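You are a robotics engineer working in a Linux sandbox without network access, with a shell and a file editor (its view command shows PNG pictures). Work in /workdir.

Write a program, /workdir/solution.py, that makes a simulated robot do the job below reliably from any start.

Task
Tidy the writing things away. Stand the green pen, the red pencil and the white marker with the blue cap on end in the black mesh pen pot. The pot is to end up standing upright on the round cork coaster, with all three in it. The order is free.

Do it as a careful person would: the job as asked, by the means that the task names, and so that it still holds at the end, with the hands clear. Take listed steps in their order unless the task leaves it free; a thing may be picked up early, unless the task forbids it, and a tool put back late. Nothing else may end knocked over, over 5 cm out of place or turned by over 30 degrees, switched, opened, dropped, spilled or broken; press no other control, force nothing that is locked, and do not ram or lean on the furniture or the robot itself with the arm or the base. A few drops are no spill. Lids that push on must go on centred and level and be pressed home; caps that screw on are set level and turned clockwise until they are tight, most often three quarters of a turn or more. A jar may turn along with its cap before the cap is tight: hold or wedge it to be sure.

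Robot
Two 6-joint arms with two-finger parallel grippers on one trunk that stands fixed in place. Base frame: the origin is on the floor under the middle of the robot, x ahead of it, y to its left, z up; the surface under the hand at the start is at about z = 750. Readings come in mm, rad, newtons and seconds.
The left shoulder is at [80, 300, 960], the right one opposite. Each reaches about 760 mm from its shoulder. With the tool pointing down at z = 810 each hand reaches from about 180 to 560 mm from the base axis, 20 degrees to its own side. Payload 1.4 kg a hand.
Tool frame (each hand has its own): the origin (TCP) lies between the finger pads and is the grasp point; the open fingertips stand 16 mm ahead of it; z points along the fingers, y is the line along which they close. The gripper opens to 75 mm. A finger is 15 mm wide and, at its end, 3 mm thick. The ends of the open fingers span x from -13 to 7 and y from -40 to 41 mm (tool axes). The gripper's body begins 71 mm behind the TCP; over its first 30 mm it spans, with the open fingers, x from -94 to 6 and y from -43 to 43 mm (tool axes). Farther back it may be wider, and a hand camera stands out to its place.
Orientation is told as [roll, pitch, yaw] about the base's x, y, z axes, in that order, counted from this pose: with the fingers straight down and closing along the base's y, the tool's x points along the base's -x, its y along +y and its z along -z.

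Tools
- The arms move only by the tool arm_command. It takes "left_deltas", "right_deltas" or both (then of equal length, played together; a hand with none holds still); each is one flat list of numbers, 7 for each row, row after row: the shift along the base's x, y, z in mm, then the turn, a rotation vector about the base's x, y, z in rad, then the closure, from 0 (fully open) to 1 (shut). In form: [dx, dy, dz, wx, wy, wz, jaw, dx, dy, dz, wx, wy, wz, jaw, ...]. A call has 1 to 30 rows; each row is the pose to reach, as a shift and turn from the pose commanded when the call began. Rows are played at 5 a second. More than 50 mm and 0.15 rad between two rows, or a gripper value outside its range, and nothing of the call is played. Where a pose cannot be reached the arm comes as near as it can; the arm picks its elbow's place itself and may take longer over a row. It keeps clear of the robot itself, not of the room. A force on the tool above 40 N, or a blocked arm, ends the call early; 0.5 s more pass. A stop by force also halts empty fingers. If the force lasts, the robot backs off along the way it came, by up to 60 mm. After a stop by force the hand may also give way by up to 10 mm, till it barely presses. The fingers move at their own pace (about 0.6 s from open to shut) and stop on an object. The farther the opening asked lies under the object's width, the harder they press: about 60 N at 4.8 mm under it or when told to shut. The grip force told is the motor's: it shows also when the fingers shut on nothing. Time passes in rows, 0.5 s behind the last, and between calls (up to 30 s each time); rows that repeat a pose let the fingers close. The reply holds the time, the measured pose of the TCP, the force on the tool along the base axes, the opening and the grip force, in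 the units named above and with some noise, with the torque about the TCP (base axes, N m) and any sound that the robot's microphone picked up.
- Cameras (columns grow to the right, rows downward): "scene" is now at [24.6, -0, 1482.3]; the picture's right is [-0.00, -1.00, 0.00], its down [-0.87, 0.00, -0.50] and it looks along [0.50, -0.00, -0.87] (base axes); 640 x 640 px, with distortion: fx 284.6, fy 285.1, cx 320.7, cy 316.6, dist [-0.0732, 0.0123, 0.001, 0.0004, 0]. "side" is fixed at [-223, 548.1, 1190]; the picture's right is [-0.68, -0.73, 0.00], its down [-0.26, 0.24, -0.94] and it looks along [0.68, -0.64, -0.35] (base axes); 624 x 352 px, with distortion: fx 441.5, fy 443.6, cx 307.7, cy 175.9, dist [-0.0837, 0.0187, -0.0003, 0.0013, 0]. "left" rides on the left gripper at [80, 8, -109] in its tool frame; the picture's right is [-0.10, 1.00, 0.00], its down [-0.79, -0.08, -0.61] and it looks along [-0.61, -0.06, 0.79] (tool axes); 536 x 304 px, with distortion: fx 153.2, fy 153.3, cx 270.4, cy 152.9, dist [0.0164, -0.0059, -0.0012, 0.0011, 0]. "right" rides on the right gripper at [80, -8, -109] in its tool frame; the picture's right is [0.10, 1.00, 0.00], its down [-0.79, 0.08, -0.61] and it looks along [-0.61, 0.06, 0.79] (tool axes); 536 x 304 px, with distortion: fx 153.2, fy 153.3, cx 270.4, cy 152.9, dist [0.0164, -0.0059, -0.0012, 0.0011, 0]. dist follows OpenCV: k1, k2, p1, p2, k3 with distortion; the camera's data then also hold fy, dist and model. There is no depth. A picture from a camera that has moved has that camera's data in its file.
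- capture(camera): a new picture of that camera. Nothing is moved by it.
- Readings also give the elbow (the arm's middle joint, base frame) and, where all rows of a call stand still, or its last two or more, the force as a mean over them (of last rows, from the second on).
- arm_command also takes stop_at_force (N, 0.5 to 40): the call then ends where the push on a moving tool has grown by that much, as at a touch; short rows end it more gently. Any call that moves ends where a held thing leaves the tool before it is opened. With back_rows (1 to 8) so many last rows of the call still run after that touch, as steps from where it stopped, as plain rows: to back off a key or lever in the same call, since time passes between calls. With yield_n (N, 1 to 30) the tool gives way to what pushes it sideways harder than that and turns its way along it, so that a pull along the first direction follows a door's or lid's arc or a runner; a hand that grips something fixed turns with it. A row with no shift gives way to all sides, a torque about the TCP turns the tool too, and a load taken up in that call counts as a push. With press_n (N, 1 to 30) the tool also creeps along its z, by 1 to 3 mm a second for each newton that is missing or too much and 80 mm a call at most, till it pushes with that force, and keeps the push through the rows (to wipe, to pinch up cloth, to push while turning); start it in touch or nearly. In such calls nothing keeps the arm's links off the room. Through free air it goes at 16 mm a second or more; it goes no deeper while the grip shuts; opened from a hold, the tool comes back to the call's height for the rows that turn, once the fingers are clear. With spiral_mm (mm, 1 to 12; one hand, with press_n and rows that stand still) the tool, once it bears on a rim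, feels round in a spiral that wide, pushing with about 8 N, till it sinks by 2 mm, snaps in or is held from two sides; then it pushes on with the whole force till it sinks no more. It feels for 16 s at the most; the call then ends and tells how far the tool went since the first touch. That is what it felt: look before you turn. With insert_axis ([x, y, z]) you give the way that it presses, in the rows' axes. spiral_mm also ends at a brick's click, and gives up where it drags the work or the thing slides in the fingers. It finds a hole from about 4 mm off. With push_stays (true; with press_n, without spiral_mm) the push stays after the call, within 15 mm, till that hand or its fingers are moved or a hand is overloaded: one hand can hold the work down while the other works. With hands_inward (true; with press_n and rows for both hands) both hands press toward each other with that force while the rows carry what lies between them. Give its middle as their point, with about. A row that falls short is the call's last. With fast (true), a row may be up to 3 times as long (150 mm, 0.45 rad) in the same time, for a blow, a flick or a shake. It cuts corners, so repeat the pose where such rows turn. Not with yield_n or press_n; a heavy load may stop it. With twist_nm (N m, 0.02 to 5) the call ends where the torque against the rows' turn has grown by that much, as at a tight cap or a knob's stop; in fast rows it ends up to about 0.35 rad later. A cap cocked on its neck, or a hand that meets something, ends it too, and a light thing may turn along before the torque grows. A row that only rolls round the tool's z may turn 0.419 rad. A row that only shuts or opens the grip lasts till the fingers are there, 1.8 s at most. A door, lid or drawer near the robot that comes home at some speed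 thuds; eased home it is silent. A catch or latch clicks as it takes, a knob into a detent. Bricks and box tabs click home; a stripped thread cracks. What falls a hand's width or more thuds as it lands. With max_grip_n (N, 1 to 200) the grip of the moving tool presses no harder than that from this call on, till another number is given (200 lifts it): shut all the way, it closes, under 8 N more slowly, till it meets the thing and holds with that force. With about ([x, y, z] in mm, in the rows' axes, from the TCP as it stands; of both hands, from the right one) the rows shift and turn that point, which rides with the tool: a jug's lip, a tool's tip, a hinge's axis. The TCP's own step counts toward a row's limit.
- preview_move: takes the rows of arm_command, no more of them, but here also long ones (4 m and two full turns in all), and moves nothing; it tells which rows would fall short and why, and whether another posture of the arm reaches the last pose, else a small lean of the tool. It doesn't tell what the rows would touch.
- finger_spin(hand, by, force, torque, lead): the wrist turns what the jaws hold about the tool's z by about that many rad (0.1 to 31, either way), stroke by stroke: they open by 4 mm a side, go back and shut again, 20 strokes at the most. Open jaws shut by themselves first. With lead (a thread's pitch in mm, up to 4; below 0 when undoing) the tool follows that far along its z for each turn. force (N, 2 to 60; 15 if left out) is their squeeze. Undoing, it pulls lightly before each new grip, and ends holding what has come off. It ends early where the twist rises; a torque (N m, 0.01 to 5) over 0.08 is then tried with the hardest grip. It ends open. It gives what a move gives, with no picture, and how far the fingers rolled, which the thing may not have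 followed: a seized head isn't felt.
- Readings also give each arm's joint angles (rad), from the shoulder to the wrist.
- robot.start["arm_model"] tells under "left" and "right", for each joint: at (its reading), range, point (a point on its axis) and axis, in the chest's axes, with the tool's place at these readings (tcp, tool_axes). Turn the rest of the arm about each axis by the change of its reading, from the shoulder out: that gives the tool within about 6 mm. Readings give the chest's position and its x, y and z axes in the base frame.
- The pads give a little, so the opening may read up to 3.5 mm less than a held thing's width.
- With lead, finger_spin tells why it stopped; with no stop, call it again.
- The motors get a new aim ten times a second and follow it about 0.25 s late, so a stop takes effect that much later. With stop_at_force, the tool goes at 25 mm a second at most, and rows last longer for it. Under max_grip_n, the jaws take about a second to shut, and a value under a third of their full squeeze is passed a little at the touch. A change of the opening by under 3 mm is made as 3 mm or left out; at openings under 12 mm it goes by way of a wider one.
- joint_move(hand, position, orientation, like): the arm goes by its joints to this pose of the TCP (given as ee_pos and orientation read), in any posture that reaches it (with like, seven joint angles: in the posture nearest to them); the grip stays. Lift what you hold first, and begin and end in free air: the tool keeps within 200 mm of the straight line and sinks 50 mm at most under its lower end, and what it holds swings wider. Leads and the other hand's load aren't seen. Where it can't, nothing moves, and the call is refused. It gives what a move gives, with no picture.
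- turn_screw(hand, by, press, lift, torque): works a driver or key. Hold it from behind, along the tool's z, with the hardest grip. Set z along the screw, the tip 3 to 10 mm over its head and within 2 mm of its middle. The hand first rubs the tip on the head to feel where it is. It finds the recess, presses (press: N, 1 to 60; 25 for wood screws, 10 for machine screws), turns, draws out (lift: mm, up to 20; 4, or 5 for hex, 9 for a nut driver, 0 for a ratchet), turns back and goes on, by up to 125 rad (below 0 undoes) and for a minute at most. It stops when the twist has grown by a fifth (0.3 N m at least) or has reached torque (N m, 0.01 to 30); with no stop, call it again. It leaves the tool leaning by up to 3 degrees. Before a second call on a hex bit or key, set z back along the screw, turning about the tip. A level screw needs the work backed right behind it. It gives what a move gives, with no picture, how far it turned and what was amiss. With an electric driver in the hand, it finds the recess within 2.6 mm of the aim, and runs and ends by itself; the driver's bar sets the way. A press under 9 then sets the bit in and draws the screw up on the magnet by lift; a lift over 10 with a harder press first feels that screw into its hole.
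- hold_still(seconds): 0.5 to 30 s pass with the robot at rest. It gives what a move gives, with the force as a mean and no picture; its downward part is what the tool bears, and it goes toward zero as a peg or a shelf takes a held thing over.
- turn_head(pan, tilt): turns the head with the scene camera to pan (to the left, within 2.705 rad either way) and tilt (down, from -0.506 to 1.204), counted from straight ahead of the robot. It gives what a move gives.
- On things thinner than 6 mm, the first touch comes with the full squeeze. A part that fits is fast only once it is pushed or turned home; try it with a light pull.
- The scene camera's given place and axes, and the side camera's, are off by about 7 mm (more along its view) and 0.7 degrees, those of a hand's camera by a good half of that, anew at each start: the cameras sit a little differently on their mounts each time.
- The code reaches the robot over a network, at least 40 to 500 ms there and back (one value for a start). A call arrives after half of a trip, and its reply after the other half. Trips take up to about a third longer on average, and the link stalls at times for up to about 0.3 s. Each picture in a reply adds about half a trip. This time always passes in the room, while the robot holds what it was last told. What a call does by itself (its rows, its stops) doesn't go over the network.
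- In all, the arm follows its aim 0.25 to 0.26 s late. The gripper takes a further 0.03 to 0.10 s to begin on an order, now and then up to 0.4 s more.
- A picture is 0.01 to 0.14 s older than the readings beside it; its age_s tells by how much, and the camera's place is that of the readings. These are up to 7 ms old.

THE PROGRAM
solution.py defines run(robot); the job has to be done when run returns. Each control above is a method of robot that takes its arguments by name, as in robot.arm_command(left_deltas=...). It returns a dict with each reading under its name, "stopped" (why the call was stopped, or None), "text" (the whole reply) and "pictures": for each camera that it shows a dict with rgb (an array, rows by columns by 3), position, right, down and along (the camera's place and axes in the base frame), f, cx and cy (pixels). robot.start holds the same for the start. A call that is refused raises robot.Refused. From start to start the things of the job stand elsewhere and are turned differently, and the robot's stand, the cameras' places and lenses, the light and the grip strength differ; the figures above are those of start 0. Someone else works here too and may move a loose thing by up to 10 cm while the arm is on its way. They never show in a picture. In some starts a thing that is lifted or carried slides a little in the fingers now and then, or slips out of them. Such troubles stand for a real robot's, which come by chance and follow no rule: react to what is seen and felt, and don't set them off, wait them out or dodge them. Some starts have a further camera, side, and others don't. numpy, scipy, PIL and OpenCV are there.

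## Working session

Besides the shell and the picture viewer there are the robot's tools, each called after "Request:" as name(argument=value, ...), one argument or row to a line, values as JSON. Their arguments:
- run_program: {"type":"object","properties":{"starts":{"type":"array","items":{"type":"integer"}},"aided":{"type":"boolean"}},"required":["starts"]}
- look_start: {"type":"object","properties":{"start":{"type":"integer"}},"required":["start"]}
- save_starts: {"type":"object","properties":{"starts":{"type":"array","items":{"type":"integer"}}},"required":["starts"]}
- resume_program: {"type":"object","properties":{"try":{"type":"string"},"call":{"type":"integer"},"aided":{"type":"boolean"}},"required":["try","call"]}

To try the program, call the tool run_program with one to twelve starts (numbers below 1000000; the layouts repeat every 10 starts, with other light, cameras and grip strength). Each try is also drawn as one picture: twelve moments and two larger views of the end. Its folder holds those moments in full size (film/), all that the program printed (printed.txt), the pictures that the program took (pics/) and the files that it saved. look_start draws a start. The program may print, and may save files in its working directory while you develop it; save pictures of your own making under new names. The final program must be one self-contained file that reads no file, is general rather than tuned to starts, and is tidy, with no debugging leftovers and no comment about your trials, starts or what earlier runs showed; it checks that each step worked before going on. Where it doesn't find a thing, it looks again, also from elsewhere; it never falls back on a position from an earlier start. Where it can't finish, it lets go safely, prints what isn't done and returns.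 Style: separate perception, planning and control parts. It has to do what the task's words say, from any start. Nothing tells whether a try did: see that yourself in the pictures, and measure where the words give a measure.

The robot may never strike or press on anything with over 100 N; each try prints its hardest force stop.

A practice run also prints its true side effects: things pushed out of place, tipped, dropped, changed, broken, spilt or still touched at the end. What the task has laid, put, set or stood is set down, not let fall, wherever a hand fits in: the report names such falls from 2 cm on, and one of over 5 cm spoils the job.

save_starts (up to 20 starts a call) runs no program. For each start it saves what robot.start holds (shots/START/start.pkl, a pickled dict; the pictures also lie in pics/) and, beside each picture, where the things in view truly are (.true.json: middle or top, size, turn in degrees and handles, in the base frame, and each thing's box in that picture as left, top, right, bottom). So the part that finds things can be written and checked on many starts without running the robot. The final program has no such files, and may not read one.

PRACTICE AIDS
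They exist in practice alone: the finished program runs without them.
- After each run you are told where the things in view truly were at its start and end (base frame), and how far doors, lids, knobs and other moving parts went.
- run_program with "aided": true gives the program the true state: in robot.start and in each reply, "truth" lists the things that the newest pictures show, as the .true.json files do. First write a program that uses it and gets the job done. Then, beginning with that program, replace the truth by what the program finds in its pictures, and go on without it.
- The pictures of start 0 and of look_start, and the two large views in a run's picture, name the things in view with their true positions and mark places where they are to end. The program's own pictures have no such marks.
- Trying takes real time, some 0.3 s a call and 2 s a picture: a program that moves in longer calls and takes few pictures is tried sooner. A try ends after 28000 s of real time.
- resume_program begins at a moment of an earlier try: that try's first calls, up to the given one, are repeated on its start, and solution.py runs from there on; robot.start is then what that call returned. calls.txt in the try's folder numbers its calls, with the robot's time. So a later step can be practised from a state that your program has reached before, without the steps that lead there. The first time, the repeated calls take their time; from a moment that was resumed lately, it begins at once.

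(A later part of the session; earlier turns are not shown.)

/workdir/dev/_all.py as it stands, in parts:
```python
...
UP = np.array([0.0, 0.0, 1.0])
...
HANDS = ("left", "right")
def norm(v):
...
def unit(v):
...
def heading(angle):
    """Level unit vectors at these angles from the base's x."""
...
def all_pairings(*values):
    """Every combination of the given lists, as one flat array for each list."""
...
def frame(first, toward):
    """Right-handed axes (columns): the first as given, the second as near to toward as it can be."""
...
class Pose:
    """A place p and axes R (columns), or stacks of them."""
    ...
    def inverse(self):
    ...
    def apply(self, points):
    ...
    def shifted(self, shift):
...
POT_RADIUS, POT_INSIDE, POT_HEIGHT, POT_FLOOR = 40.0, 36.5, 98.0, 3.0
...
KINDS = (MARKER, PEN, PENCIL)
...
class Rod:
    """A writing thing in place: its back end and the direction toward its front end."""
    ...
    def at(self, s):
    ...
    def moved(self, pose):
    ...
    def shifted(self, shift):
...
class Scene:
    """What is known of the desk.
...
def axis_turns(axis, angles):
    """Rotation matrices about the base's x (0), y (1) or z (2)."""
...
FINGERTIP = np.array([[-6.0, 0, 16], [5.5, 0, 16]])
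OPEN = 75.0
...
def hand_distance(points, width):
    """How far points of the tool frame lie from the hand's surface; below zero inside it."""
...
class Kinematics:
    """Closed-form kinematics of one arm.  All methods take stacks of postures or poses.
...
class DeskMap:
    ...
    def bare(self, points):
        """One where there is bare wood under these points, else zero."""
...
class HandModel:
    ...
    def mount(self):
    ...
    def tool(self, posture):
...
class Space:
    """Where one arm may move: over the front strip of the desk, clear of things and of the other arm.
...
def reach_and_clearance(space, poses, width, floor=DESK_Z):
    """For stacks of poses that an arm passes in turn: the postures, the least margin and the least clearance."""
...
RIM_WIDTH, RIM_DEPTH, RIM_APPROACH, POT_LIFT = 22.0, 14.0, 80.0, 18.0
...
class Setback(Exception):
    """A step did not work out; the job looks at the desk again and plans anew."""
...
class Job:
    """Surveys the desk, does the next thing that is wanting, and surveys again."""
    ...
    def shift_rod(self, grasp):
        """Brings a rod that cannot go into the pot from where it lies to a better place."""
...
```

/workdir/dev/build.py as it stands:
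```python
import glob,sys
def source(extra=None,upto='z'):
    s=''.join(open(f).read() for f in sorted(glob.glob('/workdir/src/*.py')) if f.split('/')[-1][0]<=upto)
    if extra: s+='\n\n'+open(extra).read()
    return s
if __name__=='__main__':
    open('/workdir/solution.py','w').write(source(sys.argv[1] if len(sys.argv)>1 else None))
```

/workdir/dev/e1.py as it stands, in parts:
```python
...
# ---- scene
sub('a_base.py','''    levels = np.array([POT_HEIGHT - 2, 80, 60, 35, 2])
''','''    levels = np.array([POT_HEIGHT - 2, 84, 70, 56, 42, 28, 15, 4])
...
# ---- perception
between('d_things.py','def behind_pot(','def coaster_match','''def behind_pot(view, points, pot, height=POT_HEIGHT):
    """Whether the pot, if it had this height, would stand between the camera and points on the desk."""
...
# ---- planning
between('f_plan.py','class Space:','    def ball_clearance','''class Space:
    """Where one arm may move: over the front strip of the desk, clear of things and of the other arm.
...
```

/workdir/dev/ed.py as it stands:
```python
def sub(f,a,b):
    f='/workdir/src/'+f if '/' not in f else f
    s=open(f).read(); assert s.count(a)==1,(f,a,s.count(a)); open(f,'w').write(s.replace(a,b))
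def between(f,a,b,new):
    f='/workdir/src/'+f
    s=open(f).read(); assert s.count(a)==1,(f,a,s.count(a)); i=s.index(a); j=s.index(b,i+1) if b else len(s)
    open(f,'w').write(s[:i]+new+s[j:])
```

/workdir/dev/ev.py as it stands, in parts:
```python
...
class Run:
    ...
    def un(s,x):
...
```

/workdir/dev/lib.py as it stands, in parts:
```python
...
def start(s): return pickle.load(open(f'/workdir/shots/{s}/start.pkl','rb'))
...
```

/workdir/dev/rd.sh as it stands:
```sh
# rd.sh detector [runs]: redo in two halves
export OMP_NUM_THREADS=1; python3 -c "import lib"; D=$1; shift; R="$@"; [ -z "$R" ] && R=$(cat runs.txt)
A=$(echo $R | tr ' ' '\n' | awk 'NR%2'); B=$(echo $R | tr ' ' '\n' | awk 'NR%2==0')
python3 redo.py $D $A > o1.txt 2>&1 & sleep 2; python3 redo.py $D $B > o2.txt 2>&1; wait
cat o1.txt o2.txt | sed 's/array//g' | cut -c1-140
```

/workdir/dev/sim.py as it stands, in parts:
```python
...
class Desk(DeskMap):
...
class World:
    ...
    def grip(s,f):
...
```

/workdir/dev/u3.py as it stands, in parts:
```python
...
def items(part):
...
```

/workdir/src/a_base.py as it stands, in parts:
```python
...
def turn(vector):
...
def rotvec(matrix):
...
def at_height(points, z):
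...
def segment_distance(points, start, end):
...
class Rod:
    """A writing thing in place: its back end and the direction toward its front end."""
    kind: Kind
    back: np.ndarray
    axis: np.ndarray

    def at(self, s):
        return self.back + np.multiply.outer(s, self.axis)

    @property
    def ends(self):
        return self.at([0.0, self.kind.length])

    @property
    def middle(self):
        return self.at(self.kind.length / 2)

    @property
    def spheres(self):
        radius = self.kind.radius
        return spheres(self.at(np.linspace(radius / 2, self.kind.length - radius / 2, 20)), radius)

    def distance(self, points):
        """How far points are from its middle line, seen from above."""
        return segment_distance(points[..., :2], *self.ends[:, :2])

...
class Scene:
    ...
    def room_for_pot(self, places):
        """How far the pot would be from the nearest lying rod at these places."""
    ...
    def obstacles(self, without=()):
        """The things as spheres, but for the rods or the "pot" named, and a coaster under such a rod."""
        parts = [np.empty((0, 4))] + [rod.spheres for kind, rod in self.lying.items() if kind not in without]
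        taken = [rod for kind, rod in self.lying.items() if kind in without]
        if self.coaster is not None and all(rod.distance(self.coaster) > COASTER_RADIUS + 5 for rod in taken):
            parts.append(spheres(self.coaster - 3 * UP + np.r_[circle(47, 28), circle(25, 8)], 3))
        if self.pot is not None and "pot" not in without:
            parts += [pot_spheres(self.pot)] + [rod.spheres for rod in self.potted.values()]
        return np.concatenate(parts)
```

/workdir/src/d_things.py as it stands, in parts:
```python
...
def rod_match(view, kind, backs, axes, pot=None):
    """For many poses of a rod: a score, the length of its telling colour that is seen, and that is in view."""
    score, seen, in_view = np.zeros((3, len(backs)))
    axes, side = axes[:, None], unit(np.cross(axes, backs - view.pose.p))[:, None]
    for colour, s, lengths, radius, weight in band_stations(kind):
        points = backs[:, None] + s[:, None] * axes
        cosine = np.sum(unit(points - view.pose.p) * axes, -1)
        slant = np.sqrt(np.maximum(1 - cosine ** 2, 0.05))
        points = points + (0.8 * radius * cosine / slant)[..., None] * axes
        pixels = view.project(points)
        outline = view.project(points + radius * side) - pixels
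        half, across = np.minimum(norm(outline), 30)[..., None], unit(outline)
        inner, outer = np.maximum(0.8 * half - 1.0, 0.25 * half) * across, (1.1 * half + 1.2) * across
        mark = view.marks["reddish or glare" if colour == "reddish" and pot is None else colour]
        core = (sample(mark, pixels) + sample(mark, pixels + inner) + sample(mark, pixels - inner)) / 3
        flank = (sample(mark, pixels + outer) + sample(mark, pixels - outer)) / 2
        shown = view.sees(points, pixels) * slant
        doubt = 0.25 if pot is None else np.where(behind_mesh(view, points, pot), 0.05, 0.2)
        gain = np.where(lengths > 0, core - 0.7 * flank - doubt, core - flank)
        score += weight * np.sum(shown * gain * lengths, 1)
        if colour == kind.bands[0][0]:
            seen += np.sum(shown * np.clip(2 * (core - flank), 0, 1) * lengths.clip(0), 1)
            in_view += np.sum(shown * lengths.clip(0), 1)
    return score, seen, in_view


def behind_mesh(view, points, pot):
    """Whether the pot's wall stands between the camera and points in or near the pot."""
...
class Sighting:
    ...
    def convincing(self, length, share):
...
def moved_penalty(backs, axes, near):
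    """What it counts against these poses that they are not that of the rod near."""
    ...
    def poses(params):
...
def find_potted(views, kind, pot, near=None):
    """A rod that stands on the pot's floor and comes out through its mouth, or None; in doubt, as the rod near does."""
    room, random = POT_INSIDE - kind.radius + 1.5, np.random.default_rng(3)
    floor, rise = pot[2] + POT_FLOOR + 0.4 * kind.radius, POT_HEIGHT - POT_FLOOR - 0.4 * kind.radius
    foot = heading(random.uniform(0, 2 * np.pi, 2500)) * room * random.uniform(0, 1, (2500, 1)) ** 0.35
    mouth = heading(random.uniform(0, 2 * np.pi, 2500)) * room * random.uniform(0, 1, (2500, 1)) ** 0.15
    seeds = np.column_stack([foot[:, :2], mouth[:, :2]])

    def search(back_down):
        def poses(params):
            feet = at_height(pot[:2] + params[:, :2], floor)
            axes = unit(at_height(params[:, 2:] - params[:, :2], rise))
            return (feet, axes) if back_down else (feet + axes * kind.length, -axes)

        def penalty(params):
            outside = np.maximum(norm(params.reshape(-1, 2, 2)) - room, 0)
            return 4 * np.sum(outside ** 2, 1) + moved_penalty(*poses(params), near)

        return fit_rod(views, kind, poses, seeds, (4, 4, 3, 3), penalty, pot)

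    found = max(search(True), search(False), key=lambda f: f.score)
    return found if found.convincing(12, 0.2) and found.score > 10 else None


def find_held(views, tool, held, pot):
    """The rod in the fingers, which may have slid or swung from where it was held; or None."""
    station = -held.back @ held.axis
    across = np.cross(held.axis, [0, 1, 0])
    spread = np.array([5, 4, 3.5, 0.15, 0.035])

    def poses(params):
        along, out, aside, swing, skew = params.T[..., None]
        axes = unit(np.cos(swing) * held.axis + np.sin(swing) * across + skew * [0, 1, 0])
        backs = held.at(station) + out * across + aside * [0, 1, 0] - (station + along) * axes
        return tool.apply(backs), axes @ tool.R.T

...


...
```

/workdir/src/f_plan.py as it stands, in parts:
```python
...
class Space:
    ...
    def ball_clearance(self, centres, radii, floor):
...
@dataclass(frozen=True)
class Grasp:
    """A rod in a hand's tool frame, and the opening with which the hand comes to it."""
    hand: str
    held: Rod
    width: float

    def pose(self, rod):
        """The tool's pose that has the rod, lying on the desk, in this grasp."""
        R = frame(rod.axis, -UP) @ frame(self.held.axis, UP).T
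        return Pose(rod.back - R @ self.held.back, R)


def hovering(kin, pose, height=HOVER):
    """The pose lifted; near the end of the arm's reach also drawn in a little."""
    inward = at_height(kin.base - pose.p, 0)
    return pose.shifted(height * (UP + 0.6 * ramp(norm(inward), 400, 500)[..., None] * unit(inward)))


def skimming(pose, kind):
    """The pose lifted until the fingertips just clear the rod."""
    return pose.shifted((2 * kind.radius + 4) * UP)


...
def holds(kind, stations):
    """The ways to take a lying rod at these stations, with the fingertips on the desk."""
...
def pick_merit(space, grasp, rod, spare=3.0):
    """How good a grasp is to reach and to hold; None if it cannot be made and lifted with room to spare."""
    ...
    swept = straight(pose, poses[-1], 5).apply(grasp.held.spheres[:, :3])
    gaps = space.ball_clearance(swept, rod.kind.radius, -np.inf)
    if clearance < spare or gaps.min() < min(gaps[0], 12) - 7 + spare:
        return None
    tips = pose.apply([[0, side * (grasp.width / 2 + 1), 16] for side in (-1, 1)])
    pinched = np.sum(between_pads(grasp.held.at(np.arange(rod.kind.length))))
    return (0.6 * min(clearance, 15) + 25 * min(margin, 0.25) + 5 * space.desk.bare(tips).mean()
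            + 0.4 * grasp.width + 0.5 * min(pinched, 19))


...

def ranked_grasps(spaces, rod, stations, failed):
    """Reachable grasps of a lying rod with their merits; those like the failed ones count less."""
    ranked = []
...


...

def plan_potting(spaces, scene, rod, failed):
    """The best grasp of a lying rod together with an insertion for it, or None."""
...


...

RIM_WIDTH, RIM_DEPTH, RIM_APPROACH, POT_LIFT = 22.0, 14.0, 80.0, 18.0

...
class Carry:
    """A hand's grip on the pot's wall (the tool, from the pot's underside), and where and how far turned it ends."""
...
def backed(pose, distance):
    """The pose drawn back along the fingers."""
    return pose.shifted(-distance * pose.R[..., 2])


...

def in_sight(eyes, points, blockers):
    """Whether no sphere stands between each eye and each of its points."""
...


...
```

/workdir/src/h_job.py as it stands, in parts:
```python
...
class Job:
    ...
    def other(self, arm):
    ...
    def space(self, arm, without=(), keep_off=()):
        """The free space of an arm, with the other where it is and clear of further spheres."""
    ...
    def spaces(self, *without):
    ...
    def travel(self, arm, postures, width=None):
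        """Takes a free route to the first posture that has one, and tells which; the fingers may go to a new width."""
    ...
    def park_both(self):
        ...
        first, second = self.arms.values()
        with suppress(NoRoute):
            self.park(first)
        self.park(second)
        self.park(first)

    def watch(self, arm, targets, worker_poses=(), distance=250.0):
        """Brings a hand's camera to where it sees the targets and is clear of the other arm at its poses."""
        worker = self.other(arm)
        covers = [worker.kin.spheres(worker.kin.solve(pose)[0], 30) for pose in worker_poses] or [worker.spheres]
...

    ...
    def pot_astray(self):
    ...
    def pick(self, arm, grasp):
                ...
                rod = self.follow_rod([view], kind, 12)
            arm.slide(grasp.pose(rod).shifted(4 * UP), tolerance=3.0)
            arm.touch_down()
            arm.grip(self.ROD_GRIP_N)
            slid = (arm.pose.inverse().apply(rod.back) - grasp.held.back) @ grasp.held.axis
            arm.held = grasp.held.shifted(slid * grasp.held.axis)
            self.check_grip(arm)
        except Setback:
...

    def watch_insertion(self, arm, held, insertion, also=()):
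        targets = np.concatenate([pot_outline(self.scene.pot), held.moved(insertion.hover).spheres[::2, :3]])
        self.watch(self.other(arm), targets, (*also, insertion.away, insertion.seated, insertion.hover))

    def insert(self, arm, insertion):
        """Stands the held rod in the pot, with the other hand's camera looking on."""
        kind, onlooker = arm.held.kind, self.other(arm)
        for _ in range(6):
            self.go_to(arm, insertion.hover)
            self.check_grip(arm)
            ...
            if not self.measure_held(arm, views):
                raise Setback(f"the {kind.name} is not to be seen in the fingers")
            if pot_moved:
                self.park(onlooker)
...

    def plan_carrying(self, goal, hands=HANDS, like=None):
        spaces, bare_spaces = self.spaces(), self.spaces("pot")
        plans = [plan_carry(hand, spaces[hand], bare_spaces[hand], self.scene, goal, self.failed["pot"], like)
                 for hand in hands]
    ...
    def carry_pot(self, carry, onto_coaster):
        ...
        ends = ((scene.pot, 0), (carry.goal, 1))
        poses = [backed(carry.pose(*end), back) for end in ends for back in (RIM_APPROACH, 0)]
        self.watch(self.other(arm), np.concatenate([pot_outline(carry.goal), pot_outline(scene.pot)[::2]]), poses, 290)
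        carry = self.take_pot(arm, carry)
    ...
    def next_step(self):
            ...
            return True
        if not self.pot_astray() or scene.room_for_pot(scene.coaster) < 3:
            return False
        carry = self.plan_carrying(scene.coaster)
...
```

View /workdir/dev/a.png

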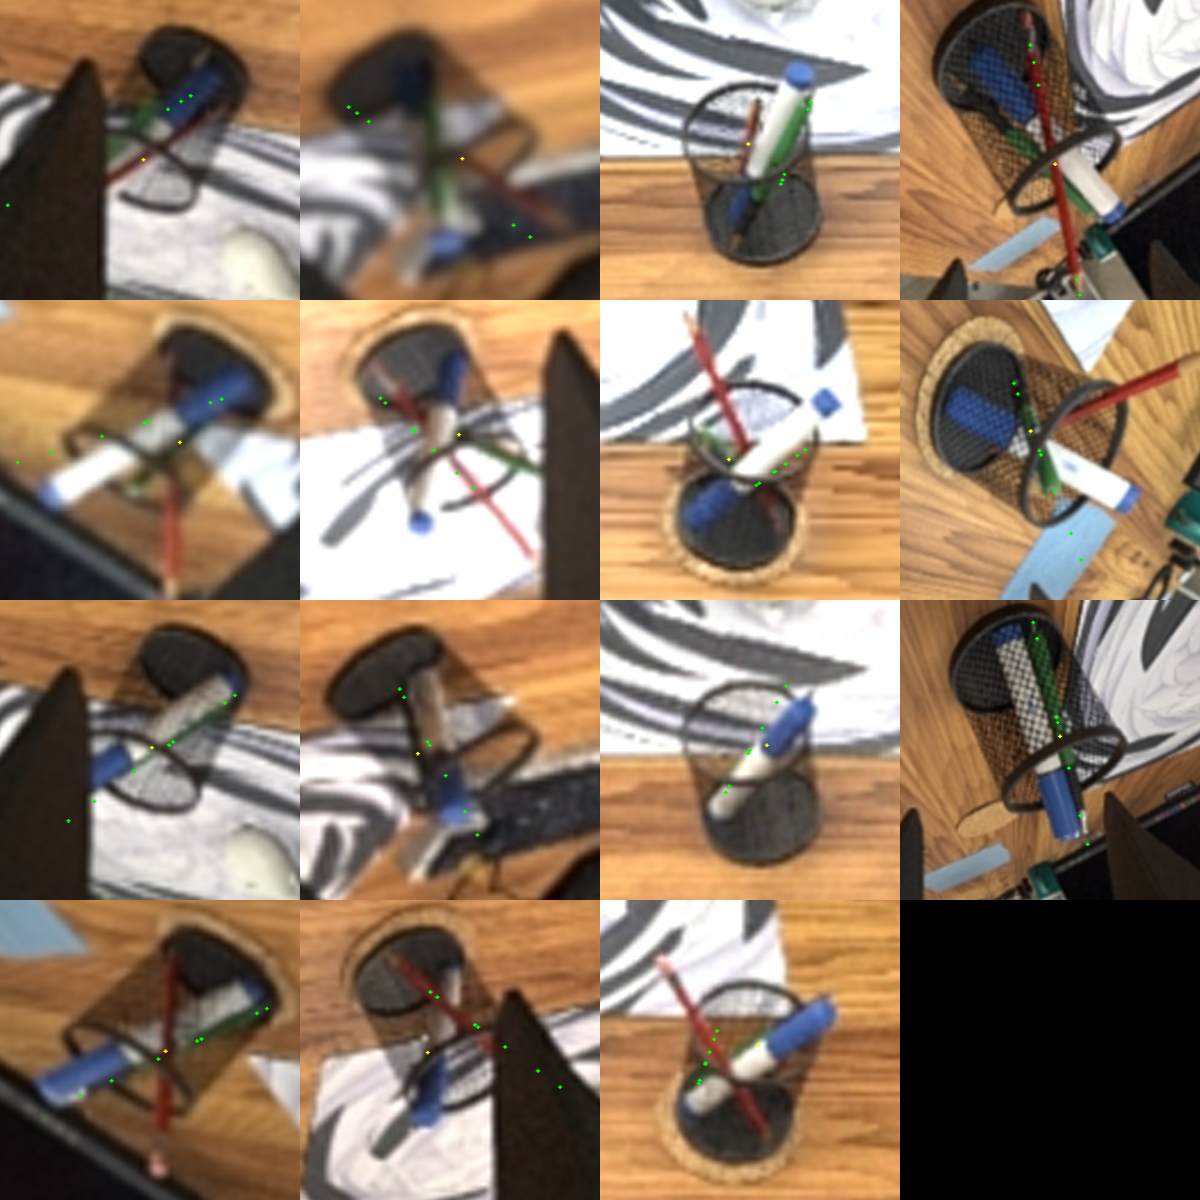

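```bash
cd /workdir/dev; python3 - <<'E'
from ed import *
sub('d_things.py','''            return 4 * np.sum(outside ** 2, 1) + moved_penalty(*poses(params), near)
''','''            steep = np.maximum(1.6 * room - norm(params[:, 2:] - params[:, :2]), 0)
            return 4 * np.sum(outside ** 2, 1) + 0.8 * np.minimum(steep, 30) + moved_penalty(*poses(params), near)
''')
sub('d_things.py','''    """A rod that stands on the pot's floor and comes out through its mouth, or None; in doubt, as the rod near does."""
''','''    """A rod that stands on the pot's floor and comes out through its mouth, or None.

    In doubt it is taken to lean right across the pot, and as the rod near does.
    """
''')
sub('d_things.py','np.where(behind_mesh(view, points, pot), 0.05, 0.2)','np.where(behind_mesh(view, points, pot), 0.02, 0.15)')
sub('d_things.py','found.convincing(12, 0.2) and found.score > 10','found.convincing(12, 0.12) and found.score > 10')
E
time THR=9 sh rd.sh find_potted | tail -40
```

```text
006_0 109 pen ls should False None
006_2 56 marker rs should [-2 12 -5] (35, ([40.88,  0.  ]), ([48.88,  6.95]))
007_10 119 pencil lrs should False None
007_10 122 pencil lrsl should [0 -11 -5] (138, ([ 12.87,   0.  ,   0.  , 126.3 ]), ([ 60.4 ,  86.51,  48.61, 133.95]))
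007_10 129 pencil lrs should [23 -3 -8] (68, ([106.17,   0.  ,   0.23]), ([133.27, 125.47,  87.04]))
007_10 133 pencil lrs should [24 -5 -5] (77, ([110.22,   0.  ,   1.48]), ([132.64, 122.72,  91.01]))
009_19 105 marker rs should False None
009_21 90 marker ls should False None
009_23 56 marker rs should [-9 8 -3] (25, ([40.4,  0. ]), ([46.08,  0.  ]))
009_23 121 pen rs should [3 13 -5] (14, ([29.87,  0.  ]), ([73.38, 11.89]))
431 cases; missed 4 false 0 err med/90/max [ 2.    3.56 24.59]
008_12 65 marker rs should [-2 8 -3] (21, ([39.36,  0.  ]), ([47.93,  0.  ]))
008_12 113 pen ls should False None
008_14 140 pen lrs should False None
008_16 137 pen lrs should False None
008_16 141 pen lrsl should [-10 -31 3] (32, ([ 0.  ,  0.  ,  0.  , 41.22]), ([62.93, 41.55, 20.01, 64.94]))
008_18 87 marker ls should False None
009_20 94 pen lrs should False None
009_20 127 pen lrs should False None
385 cases; missed 6 false 0 err med/90/max [ 2.05  3.97 32.49]
real	5m35.359s
user	10m17.085s
sys	0m4.845s
```

```bash
cd /workdir/dev; cat > u4.py <<'E'
from sim import *
st=start(0);K={h:Kinematics(st['arm_model'][h],st['chest position']) for h in HANDS};desk=Desk(Pose(np.array([150.,0,0]),np.eye(3)))
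r=np.random.default_rng(0)
def rods(pot,bias):
    out={}
    for k in KINDS:
        a=r.uniform(-np.pi,np.pi) if not bias else np.pi+r.normal(0,1.0);R=36.5-k.radius
        f=pot+4*UP-R*heading(a+r.normal(0,.3));m=pot+98*UP+R*heading(a);out[k]=Rod(k,f,unit(m-f))
    return out
for d in(440,480,520,560,600,630):
    pot=np.array([80+np.sqrt(d*d-230**2),70,750.]);sc=Scene(pot,None);sp=Space(K['left'],desk,sc,np.array([[0,-900,900,1.]]))
    s=f'{d}'
    for depth,width in((14,22),(5,22),(5,16)):
        side, tilt, flip = all_pairings(np.arange(48) * np.pi / 24, np.radians(np.arange(-70, 71, 10)), (1, -1))
        outward = heading(side);ahead = np.sin(tilt)[:, None] * np.cross(UP, outward) - np.cos(tilt)[:, None] * UP
        R = np.roll(frame(flip[:, None] * outward, ahead), 1, -1);grips = Pose((POT_RADIUS - 1.5) * outward + (POT_HEIGHT - depth) * UP, R)
        poses = [grips.shifted(pot - back * ahead) for back in (0, 25, 50, RIM_APPROACH)]
        _, margin, clearance = reach_and_clearance(sp, poses, width);k=clearance>1
        if not k.any(): s+=' | none';continue
        s+=f' | n={k.sum()} t={sorted(set(np.degrees(tilt*flip)[k].round().astype(int).tolist()))[::3]}'
        for bias in(0,1):
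            best=[]
            for i in range(60):
                B=np.concatenate([q.spheres for q in rods(pot,bias).values()])
                g=np.min([np.min(hand_distance((B[:,:3]-p.p[k][:,None])@R[k],width)-B[:,3],1) for p in poses],0)
                g=np.where(np.min(cdist(poses[0].p[k],B[:,:3])-B[:,3],1)>12,g,-50);best.append(g.max())
            s+=' '+'/'.join('%.0f'%(100*np.mean(np.array(best)>t)) for t in(6,1,-4,-9))
    print(s,flush=True)
E
OMP_NUM_THREADS=1 python3 u4.py
```

```text
440 | n=121 t=[-40] 98/100/100/100 100/100/100/100 | n=230 t=[-60, -30, 0] 100/100/100/100 100/100/100/100 | n=142 t=[-50, -20] 100/100/100/100 100/100/100/100
480 | n=104 t=[-40] 93/100/100/100 100/100/100/100 | n=191 t=[-60, -30] 98/100/100/100 100/100/100/100 | n=132 t=[-50, -20] 100/100/100/100 100/100/100/100
520 | n=84 t=[-40] 87/98/100/100 92/98/100/100 | n=144 t=[-60, -30] 98/100/100/100 98/100/100/100 | n=113 t=[-50, -20] 98/100/100/100 98/100/100/100
560 | n=52 t=[-40] 80/93/100/100 80/95/98/100 | n=100 t=[-60, -30] 90/100/100/100 77/92/100/100 | n=83 t=[-50] 88/100/100/100 85/97/100/100
600 | n=20 t=[-40] 53/62/87/100 27/43/85/98 | n=61 t=[-60] 75/95/98/100 63/77/100/100 | n=46 t=[-50] 72/93/100/100 58/88/100/100
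630 | none | n=32 t=[-60] 68/78/92/100 47/65/83/100 | n=20 t=[-50] 70/80/90/98 35/52/63/92
```

```bash
cd /workdir/dev; python3 tr.py 9_23 84 108 | cut -c1-250; python3 lead.py 9_19 9_20 9_21 9_22 9_23; python3 land.py 9_19 9_20 9_21 9_22 9_23
```

```text
84 r4 open w=75.0 f=[1 1 0] 
86 coaster[-7 6 0] 
87 fix 0.91 [-0.3 0.1 -0.2][-0.0 -0.0 0.1] 
88 l15 fix 0.77 [0.6 -0.2 -1.2][0.1 -0.0 -0.1] coaster[-9 5 0] pot[-6 5 0] coaster[-9 5 0] pot[-6 5 0] lying:marker[27 7 -61](23) potted:marker[-8 7 -0](239) potted:pen[-5 7 0](118) lying:pencil[-7 3 0](375) pot_rod follow w=74.9 f=[-2 0 -1] 
89 r26 follow w=31.5 f=[-2 -2 -3] 
90 r26 w=31.5 f=[-3 -9 -0] 
92 fix 0.94 [4.2 -2.9 -0.7][-0.3 -0.1 0.2] 
93 r7 lying:pencil[-8 3 0](109) slide miss[0.4 -0.4 0.6][0.1 -0.6 0.1] w=31.5 f=[-5 -12 2] 
95 r2 fix 0.91 [1.7 -1.8 -0.6][-0.1 -0.2 0.1] lying:pencil[-7 2 0](91) slide miss[-1.0 -0.1 0.1][-0.1 -0.2 -0.0] w=31.5 f=[1 1 2] 
96 r11 touch_down w=31.5 f=[-1 -2 4] 
97 r7 grip w=0.0 f=[0 -2 2]  <pencil [321 126 754] y141 t68>
98 r4 open w=31.9 f=[-0 -5 1] 
99 r9 slide miss[-0.9 -2.7 -5.9][-0.9 0.4 0.1] w=31.9 f=[3 5 -0] 
100 l16 follow w=74.9 f=[1 1 1] 
101 r17 follow w=31.9 f=[5 1 0] 
102 r17 w=31.9 f=[3 -0 1] 
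103 r4 open w=74.7 f=[3 -1 1] 
105 coaster[-9 5 0] 
106 fix 0.90 [-0.1 0.2 0.2][-0.0 0.0 -0.0] 
107 r12 fix 0.75 [0.2 0.2 -0.3][0.1 -0.1 0.0] coaster[-8 5 0] pot[-6 5 0] coaster[-8 5 0] pot[-6 5 0] potted:marker[-8 7 -0](242) potted:pen[-6 7 0](126) lying:pencil[-8 3 0](375) pot_rod follow w=74.7 f=[-4 -1 -1] 
108 l11 follow w=31.7 f=[2 1 0] 
pick 18 reach, crept, sank, miss xyz
[383.65  -1.42   0.91  -0.7   -0.44  -0.77]
[81.07  1.01  0.51  1.31  1.07  2.64]
[234.54  -3.51  -0.19  -4.61  -2.6   -7.62]
[516.97  -0.14   1.62   1.4    1.73   3.81]
slope [-0.01  1.88] -0.21242799302820498 0.6375202686024198
ins 17 reach, crept, sank, miss xyz
[500.15 -11.5   -6.01   1.08  -0.06   3.54]
[46.19  3.77  5.24  2.48  2.19  4.28]
[421.64 -17.2  -15.65  -3.25  -3.82  -3.42]
[618.61  -0.57   1.28   4.52   2.81  10.07]
slope [  0.06 -28.1 ] 0.6824435895432217 -0.5313237404015142
pot 5 reach, crept, sank, miss xyz
[511.22  -2.67   5.95   1.94  -0.86   5.82]
[48.72  2.04  3.05  1.47  1.36  3.17]
[449.43  -5.81   0.64   0.57  -2.58   1.49]
[599.03  -0.11   9.57   4.6    1.38  10.35]
slope [0.   3.32] 0.07522427001715673 -0.21645932515695598
9_19 lean [-6.36  2.3 ] lean·out 6.8 aim err [ 0.97 -4.41] setdown drift [1.31 1.32] | seen [-0.2  -1.37] true [ 0. -3.]
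9_20 lean [-2.52  1.38] lean·out 2.2 aim err [-2.82  1.63] setdown drift [ 6.21 -8.2 ] | seen [ 0.6  -3.61] true [ 2. -3.]
9_21 lean [-7.66  0.84] lean·out 7.5 aim err [2.66 1.58] setdown drift [ 0.92 -2.33] | seen [-0.72 -1.38] true [0. 0.]
9_22 lean [-3.06  2.11] lean·out 3.6 aim err [-2.83 -1.61] setdown drift [0.23 0.51] | seen [-1.41 -1.16] true [-4.  0.]
9_23 lean [-2.96  0.53] lean·out 2.7 aim err [-1.45  1.02] setdown drift [ 1.34 -1.37] | seen [-1.29  0.08] true [-1.  0.]
0.4636941526732817 2.1186876787466873 1.3347370487888028
0.44489834292801983 1.8980402272221006 0.9688889640721094
```

```bash
cd /workdir/dev; cat > u5.py <<'E'
from redo import *
rows=[]
for n in sys.argv[1:]:
    r=Run(n);ev=r.ev
    for i,e in enumerate(ev):
        if e['name']!='touch_down': continue
        nxt=[x for x in ev[i+1:] if x['name'] in('grip','open')][0]
        if nxt['name']!='grip' or not nxt.get('after'): continue
        a0,a1,a2=r.un(e['args'])[0],r.un(e['after'])[0],r.un(nxt['after'])[0]
        fl=[x for x in ev[:i] if x['name']=='find_lying'][-1];rod=r.un(fl['result']).rod
        tips=lambda a:a['pose'].apply(np.concatenate([FINGERTIP+[0,s*a['width']/2,0] for s in(1,-1)]))[:,2]-750
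        h=rod.moved(a1['pose'].inverse());st=-h.back@h.axis
        rows.append((n,e['at'],a1['hand'][0],rod.kind.name,a2['width'],tips(a0).min(),tips(a1).min(),tips(a2).min(),np.degrees(np.arcsin(h.axis[2]*np.sign(h.axis[0]))),np.degrees(a1['pose'].R[2,1]),h.at(st)[1],norm(a1['pose'].p[:2]-[80,300 if a1['hand']=='left' else -300])))
for x in sorted(rows,key=lambda x:-x[7])[:14]: print(*[('%.1f'%v if isinstance(v,float) else v) for v in x])
X=np.array([x[5:] for x in rows]);print(len(X),X.mean(0),X.std(0),X.min(0),sep='\n')
for k in KINDS: print(k.name,np.sort([x[4] for x in rows if x[3]==k.name]))
E
python3 u5.py $(cat runs.txt)
```

```text
009_23 96 r pencil 0.0 4.1 4.1 14.0 -9.8 -0.1 -0.7 495.2
008_18 48 l pen 8.2 4.8 5.0 7.8 25.8 0.3 -2.1 188.3
008_15 64 l pen 11.3 5.4 5.4 5.8 25.6 0.4 -2.4 252.7
008_13 106 l pencil 6.2 5.3 4.6 5.4 -0.6 0.2 -1.2 326.2
007_6 48 l pen 7.9 5.2 5.2 5.4 -0.8 -0.2 0.7 428.0
009_23 71 r pencil 6.3 4.9 3.7 5.3 18.0 0.1 -1.2 517.0
009_21 50 r pen 8.2 4.4 4.0 5.0 17.9 -0.4 2.3 506.4
008_15 35 l marker 16.1 4.6 4.7 5.0 25.4 -0.3 3.2 407.4
006_0 35 l marker 19.3 2.6 2.5 5.0 17.9 1.0 -4.3 311.3
008_13 28 l marker 15.8 4.2 3.8 4.6 -0.0 0.2 -0.1 265.1
006_3 19 l marker 19.5 4.0 4.0 4.5 -0.0 -0.0 0.7 396.2
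009_20 74 l pen 8.4 4.2 3.9 4.4 18.2 -0.2 0.3 282.3
009_23 45 l pen 8.2 4.0 3.7 4.4 26.4 0.9 -2.9 289.0
006_3 65 l pen 8.3 4.3 3.4 4.3 25.6 1.1 -2.4 283.4
80
[  3.69   2.51   3.1    5.64   0.01   0.09 376.22]
[ 0.88  1.24  1.88 19.9   0.34  1.45 85.9 ]
[  1.04  -0.48  -0.37 -30.38  -1.04  -4.3  188.27]
marker [15.6 15.7 15.7 15.7 15.7 15.8 15.8 15.8 15.9 16.  16.1 16.1 16.2 17.1 17.4 19.1 19.1 19.1 19.2 19.3 19.3 19.3 19.3 19.4 19.4 19.5 19.5 19.5 19.6]
pen [ 7.9  7.9  8.1  8.1  8.2  8.2  8.2  8.2  8.3  8.3  8.4 10.9 10.9 11.2 11.2 11.2 11.2 11.2 11.2 11.3 11.3 11.3 11.3 11.4]
pencil [0.  5.5 5.6 5.7 5.7 5.8 5.9 5.9 5.9 6.1 6.1 6.2 6.2 6.2 6.2 6.2 6.2 6.2 6.2 6.2 6.2 6.3 6.3 6.3 6.3 6.5 6.5]
```

```bash
cd /workdir/dev; cat > e3.py <<'E'
from ed import *
# ---- skewed grasps
sub('a_base.py','''    @property
    def spheres(self):
        radius = self.kind.radius
''','''    @property
    def station(self):
        """Of a rod in a tool frame: how far from its back end the fingers have it."""
        return -self.back @ self.axis

    @property
    def spheres(self):
        radius = self.kind.radius
''')
sub('d_things.py','''    station = -held.back @ held.axis
    across = np.cross(held.axis, [0, 1, 0])
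''','''    station, across = held.station, np.cross(held.axis, [0, 1, 0])
''')
between('f_plan.py','class Grasp:','def hovering','''class Grasp:
    """A rod in a hand's tool frame, and the opening with which the hand comes to it.

    With a skew the hand comes askew, and the shutting fingers turn the rod on the desk by that angle.
    """
    hand: str
    held: Rod
    width: float
    skew: float = 0.0

    def pose(self, rod):
        """The tool's pose that gets the rod, lying on the desk, into this grasp."""
        R = frame(turn(self.skew * UP) @ rod.axis, -UP) @ frame(self.held.axis, UP).T
        return Pose(rod.at(self.held.station) - R @ self.held.at(self.held.station), R)

    def made_at(self, tool, rod):
        """How the rod will be held if the fingers shut with the tool where it is."""
        off = tool.inverse().apply(rod.at(self.held.station)) - self.held.at(self.held.station)
        return self.held.shifted((off @ self.held.axis) * self.held.axis)


''')
sub('f_plan.py','''    gaps = space.ball_clearance(swept, rod.kind.radius, -np.inf)
    if clearance < spare or gaps.min() < min(gaps[0], 12) - 7 + spare:
''','''    lying, lifted = (space.ball_clearance(balls, rod.kind.radius, -np.inf) for balls in (rod.spheres[:, :3], swept))
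    if clearance < spare or lifted.min() < min(lying, 12) - 7 + spare:
''')
between('f_plan.py','def ranked_grasps','def plan_potting','''def ranked_grasps(spaces, rod, stations, failed, skews=(0.0,)):
    """Reachable grasps of a lying rod with their merits; those like the failed ones count less."""
    ranked = []
    for hand, held, skew in itertools.product(HANDS, holds(rod.kind, stations), skews):
        for slack in (24, 14):
            width = 2 * rod.kind.radius / np.cos(skew) + 32 * abs(np.tan(skew)) + slack
            grasp = Grasp(hand, held, width, skew)
            merit = pick_merit(spaces[hand], grasp, rod)
            if merit is not None:
                alike = sum(other.hand == hand and norm(other.held.back - held.back) < 40 for other in failed)
                ranked.append((merit + 0.4 * slack - 3 * alike ** 2, grasp))
                break
    return sorted(ranked, key=lambda entry: -entry[0])


def any_grasp(spaces, rod, failed):
    """The best grasp anywhere along a lying rod, no more askew than need be; or None."""
    for skews in ((0.0,), (-0.35, 0.35), (-0.65, 0.65)):
        ranked = ranked_grasps(spaces, rod, np.linspace(*rod.kind.grips, 5), failed, skews)
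        if ranked:
            return ranked[0][1]
    return None


''')
sub('f_plan.py','''    return (0.6 * min(clearance, 15) + 25 * min(margin, 0.25) + 5 * space.desk.bare(tips).mean()
            + 0.4 * grasp.width + 0.5 * min(pinched, 19))
''','''    return 0.6 * min(clearance, 15) + 25 * min(margin, 0.25) + 5 * space.desk.bare(tips).mean() + 0.5 * min(pinched, 19)
''')
sub('h_job.py','''            slid = (arm.pose.inverse().apply(rod.back) - grasp.held.back) @ grasp.held.axis
            arm.held = grasp.held.shifted(slid * grasp.held.axis)
''','''            arm.held = grasp.made_at(arm.pose, rod)
''')
sub('h_job.py','grasp.pose(rod).shifted(4 * UP), tolerance=3.0','grasp.pose(rod).shifted(2 * UP), tolerance=3.0')
# ---- rim grips
sub('f_plan.py','RIM_WIDTH, RIM_DEPTH, RIM_APPROACH, POT_LIFT = 22.0, 14.0, 80.0, 18.0','RIM_WIDTH, RIM_APPROACH, POT_LIFT = 22.0, 80.0, 18.0')
between('f_plan.py','def plan_carry','def in_sight','''def rim_grips():
    """Tool poses astride the pot's wall, from its underside, and how firm each is."""
    side, tilt, flip, depth = all_pairings(np.arange(48) * np.pi / 24, np.radians(np.arange(0, 61, 10)), (1, -1), (14, 5))
    outward = heading(side)
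    ahead = -(flip * np.sin(tilt))[:, None] * np.cross(UP, outward) - np.cos(tilt)[:, None] * UP
    R = np.roll(frame(flip[:, None] * outward, ahead), 1, -1)
    return Pose(at_height((POT_RADIUS - 1.5) * outward, POT_HEIGHT - depth), R), 0.7 * depth - 5 * tilt ** 2


def plan_carry(hand, space, bare_space, scene, goal, failed, like=None):
    """The best way for a hand to take the pot by its wall and bring it to goal, or None.

    space has the empty pot among its obstacles, bare_space has no pot.  Only if there is no other way
    may the hand brush the loose rods in the pot.  Grips like those of failed carries count less.
    """
    grips, merit = rim_grips()
    poses = [backed(grips.shifted(scene.pot), back) for back in (0, 25, 50, RIM_APPROACH)]
    _, margin, clearance = reach_and_clearance(space, poses, RIM_WIDTH)
    merit += 2 * np.minimum(clearance, 8) + 25 * np.minimum(margin, 0.25)
    free = clearance > 1
    for rod in scene.potted.values():
        free &= segment_distance(poses[0].p, *rod.ends) > rod.kind.radius + 12
    if scene.potted:
        rods = np.concatenate([rod.spheres for rod in scene.potted.values()])
        gap = np.min([hand_distance((rods[:, :3] - pose.p[:, None]) @ pose.R, RIM_WIDTH) - rods[:, 3] for pose in poses], (0, 2))
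        merit += 0.6 * np.minimum(gap, 22) + 2 * np.minimum(gap, 6)
        free &= gap > -9
    if like is not None:
        merit -= 8 * np.minimum(norm(rotvec(grips.R @ like.grip.R.T)), 1)
    merit -= 3 * sum(norm(grips.p - other.grip.p) < 25 for other in failed if other.hand == hand) ** 2
    taken = np.flatnonzero(free)
    taken, twist = all_pairings(taken[np.argsort(-merit[taken])[:110]], np.arange(-2.0, 2.1, 0.4))
    poses = []
    for share, lift in ((0, POT_LIFT), (0.33, POT_LIFT), (0.67, POT_LIFT), (1, 0)):
        turned = axis_turns(2, share * twist)
        place = scene.pot + share * (goal - scene.pot) + lift * UP
        poses.append(Pose(place + np.einsum("nij,nj->ni", turned, grips.p[taken]), turned @ grips.R[taken]))
    _, margin, clearance = reach_and_clearance(bare_space, poses + [backed(poses[-1], RIM_APPROACH)], RIM_WIDTH)
    merit = np.where(clearance > 3, merit[taken] + 25 * np.minimum(margin, 0.25) - 2.5 * np.abs(twist), -np.inf)
    if not np.isfinite(merit).any():
        return None
    best = np.argmax(merit)
    return Carry(hand, grips[taken[best]], goal, float(twist[best]), float(merit[best]))


''')
sub('f_plan.py','return pose.shifted(-distance * pose.R[..., 2])','return pose.shifted(-distance * pose.R[..., 2])')
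sub('a_base.py','''        """The things as spheres, but for the rods or the "pot" named, and a coaster under such a rod."""
''','''        """The things as spheres, but for the rods or the "pot" named, and a coaster under such a lying rod."""
''')
sub('a_base.py','''[rod.spheres for rod in self.potted.values()]
        return np.concatenate(parts)''','''[rod.spheres for kind, rod in self.potted.items() if kind not in without]
        return np.concatenate(parts)''')
sub('h_job.py','''        spaces, bare_spaces = self.spaces(), self.spaces("pot")
''','''        spaces, bare_spaces = self.spaces(*self.scene.potted), self.spaces("pot")
''')
sub('h_job.py','''        poses = [backed(carry.pose(*end), back) for end in ends for back in (RIM_APPROACH, 0)]
''','''        poses = [carry.pose((scene.pot + carry.goal) / 2 + POT_LIFT * UP, 0.5)]
        poses += [backed(carry.pose(*end), back) for end in ends for back in (RIM_APPROACH, 0)]
''')
# ---- look again
sub('h_job.py','''    def watch(self, arm, targets, worker_poses=(), distance=250.0):
        """Brings a hand's camera to where it sees the targets and is clear of the other arm at its poses."""
''','''    def watch(self, arm, targets, worker_poses=(), distance=250.0, anew=False):
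        """Brings a hand's camera to where it sees the targets and is clear of the other arm at its poses."""
''')
sub('h_job.py','''        with suppress(NoRoute):
            self.travel(arm, postures[:3], OPEN)
''','''        if anew:
            postures = postures[norm(arm.kin.pose(postures).apply(arm.model.mount.p) - (arm.pose @ arm.model.mount).p) > 90]
        with suppress(NoRoute):
            self.travel(arm, postures[:3], OPEN)
''')
sub('h_job.py','''    def watch_insertion(self, arm, held, insertion, also=()):
''','''    def watch_insertion(self, arm, held, insertion, also=(), anew=False):
''')
sub('h_job.py','''(*also, insertion.away, insertion.seated, insertion.hover))''','''(*also, insertion.away, insertion.seated, insertion.hover), anew=anew)''')
sub('h_job.py','''        kind, onlooker = arm.held.kind, self.other(arm)
        for _ in range(6):
''','''        kind, onlooker, unseen = arm.held.kind, self.other(arm), 0
        for _ in range(6):
''')
sub('h_job.py','''                raise Setback(f"the {kind.name} is not to be seen in the fingers")
''','''                unseen += 1
                if unseen > 2:
                    raise Setback(f"the {kind.name} is not to be seen in the fingers")
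                self.watch_insertion(arm, arm.held, insertion, anew=True)
                continue
''')
sub('h_job.py','''        if not self.pot_astray() or scene.room_for_pot(scene.coaster) < 3:
''','''        if not self.pot_astray() or scene.room_for_pot(scene.coaster) < 3 or len(failed["pot"]) >= 2 * self.MOST_TRIES:
''')
E
python3 e3.py; cat > sim2.sh <<'E'
export OMP_NUM_THREADS=1; python3 -c "import lib"; python3 sim.py "list($1)[::2]" > s3.txt 2>&1 & sleep 1; python3 sim.py "list($1)[1::2]" > s4.txt 2>&1; wait
cat s3.txt s4.txt | grep -c " ok "; cat s3.txt s4.txt | grep -v " ok " | cut -c1-${2:-330}
E
time sh sim2.sh "[20,68,80,110,166,206,13,45,67,75,109,129,135,145,58,78,90,118,204,208,31,53,71,99,121,133,137,169]"
```

```text
18
20 (0, -200, 45) FAIL ['the marker is not in the pot', ('pot', ([ 393., -250.]), [633, 317]), ('co', ([ 393., -250.]), [633, 317]), ('marker', ([681.,  -3.]), [673, 670], 'rad 0.63', 'depth 233', 'pot 328')] pLn NOLOOK pRl pRl cRs pLn cRc ['slip pen', 'slip pencil', 'moved marker']   11
80 (0, -200, 45) FAIL ['the marker is not in the pot', ('pot', ([ 450., -197.]), [620, 384]), ('co', ([ 450., -197.]), [620, 384]), ('marker', ([621., -17.]), [627, 610], 'rad 0.55', 'depth 201', 'pot 200')] pLn pRl cRc []   6
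13 (0, -200, 45) FAIL ['the pen is not in the pot', ('pot', ([ 366., -283.]), [649, 286]), ('co', ([ 366., -283.]), [649, 286]), ('pen', ([636.,  19.]), [623, 641], 'rad 0.59', 'depth 186', 'pot 366')] pLr NOLOOK pLr NOLOOK pRl cRc ['slip marker']   6
67 (0, 300, -45) FAIL ['the pencil is not in the pot', ('pot', ([603.,  49.]), [580, 629]), ('co', ([603.,  49.]), [580, 629]), ('pencil', ([687., -50.]), [701, 657], 'rad 0.78', 'depth 201', 'pot 122')] pLr pLn cLc ['moved pencil']   5
109 (-150, 0, 0) FAIL ['the pen is not in the pot', ('pot', ([ 642., -138.]), [712, 585]), ('co', ([ 642., -138.]), [712, 585]), ('pen', ([660., 114.]), [609, 712], 'rad 0.38', 'depth 260', 'pot 200')] pLr pLn pRl cLs pLr cRc ['slip marker', 'slip pen']   10
58 (50, 350, -45) FAIL ['the pencil is not in the pot', ('pot', ([529.,  94.]), [494, 598]), ('co', ([529.,  94.]), [494, 598]), ('pencil', ([ 718., -154.]), [783, 654], 'rad 0.53', 'depth 199', 'pot 273')] pLr pLr pRn pRn cLc ['slip marker', 'moved pencil'] ['no free route for the right arm']  12
204 (0, 300, -45) FAIL ['the pencil is not in the pot', ('pot', ([628.,  23.]), [614, 636]), ('co', ([628.,  23.]), [614, 636]), ('pencil', ([596., -45.]), [620, 575], 'rad 0.58', 'depth 139', 'pot 75')] pLr pLn pLn cLc ['slip pen']   7
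137 (50, 350, -45) FAIL ['the pencil is not in the pot', ('pot', ([618., -23.]), [628, 605]), ('co', ([618., -23.]), [628, 605]), ('pencil', ([ 642., -170.]), [733, 577], 'rad 0.36', 'depth 134', 'pot 71')] pLr pLn cRc []   7
68 (50, 350, -45) FAIL ['the pencil is not in the pot', ('pot', ([571.,  19.]), [565, 586]), ('co', ([571.,  19.]), [565, 586]), ('pencil', ([716., -84.]), [743, 672], 'rad 1.00', 'depth 247', 'pot 147')] pLr pLr pLr pLn cLc ['slip marker', 'slip marker', 'moved pencil']   9
45 (0, -200, 45) FAIL ['the marker is not in the pot', ('pot', ([ 510., -135.]), [611, 460]), ('co', ([ 510., -135.]), [611, 460]), ('marker', ([628.,  78.]), [592, 666], 'rad 0.02', 'depth 139', 'pot 176')] pLn pLn sRl pRl cRc ['moved pencil', 'slip pen']   9
real	1m52.841s
user	3m28.602s
sys	0m2.837s
```

```bash
cd /workdir/dev; cat > x2.py <<'E'

_next = Job.next_step
TODO = [(k, s) for s in (0.65, 0.35) for k in KINDS]
def next_step(self):
    while TODO:
        kind, s = TODO.pop(0)
        if kind in self.scene.lying:
            rod = self.scene.lying[kind]
            ranked = ranked_grasps(self.spaces(kind), rod, np.linspace(*kind.grips, 5), [], (-s, s))
            if ranked:
                g = ranked[0][1]
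                print("skew", kind.name, g.skew, round(g.width), round(g.held.station), g.held.axis.round(2))
                self.shift_rod(g); self.shifts.clear()
                return True
    return _next(self)
Job.next_step = next_step
E
cat rec.py x2.py > x3.py; cd ..; python3 dev/build.py dev/x3.py
```

```text
(no output)
```

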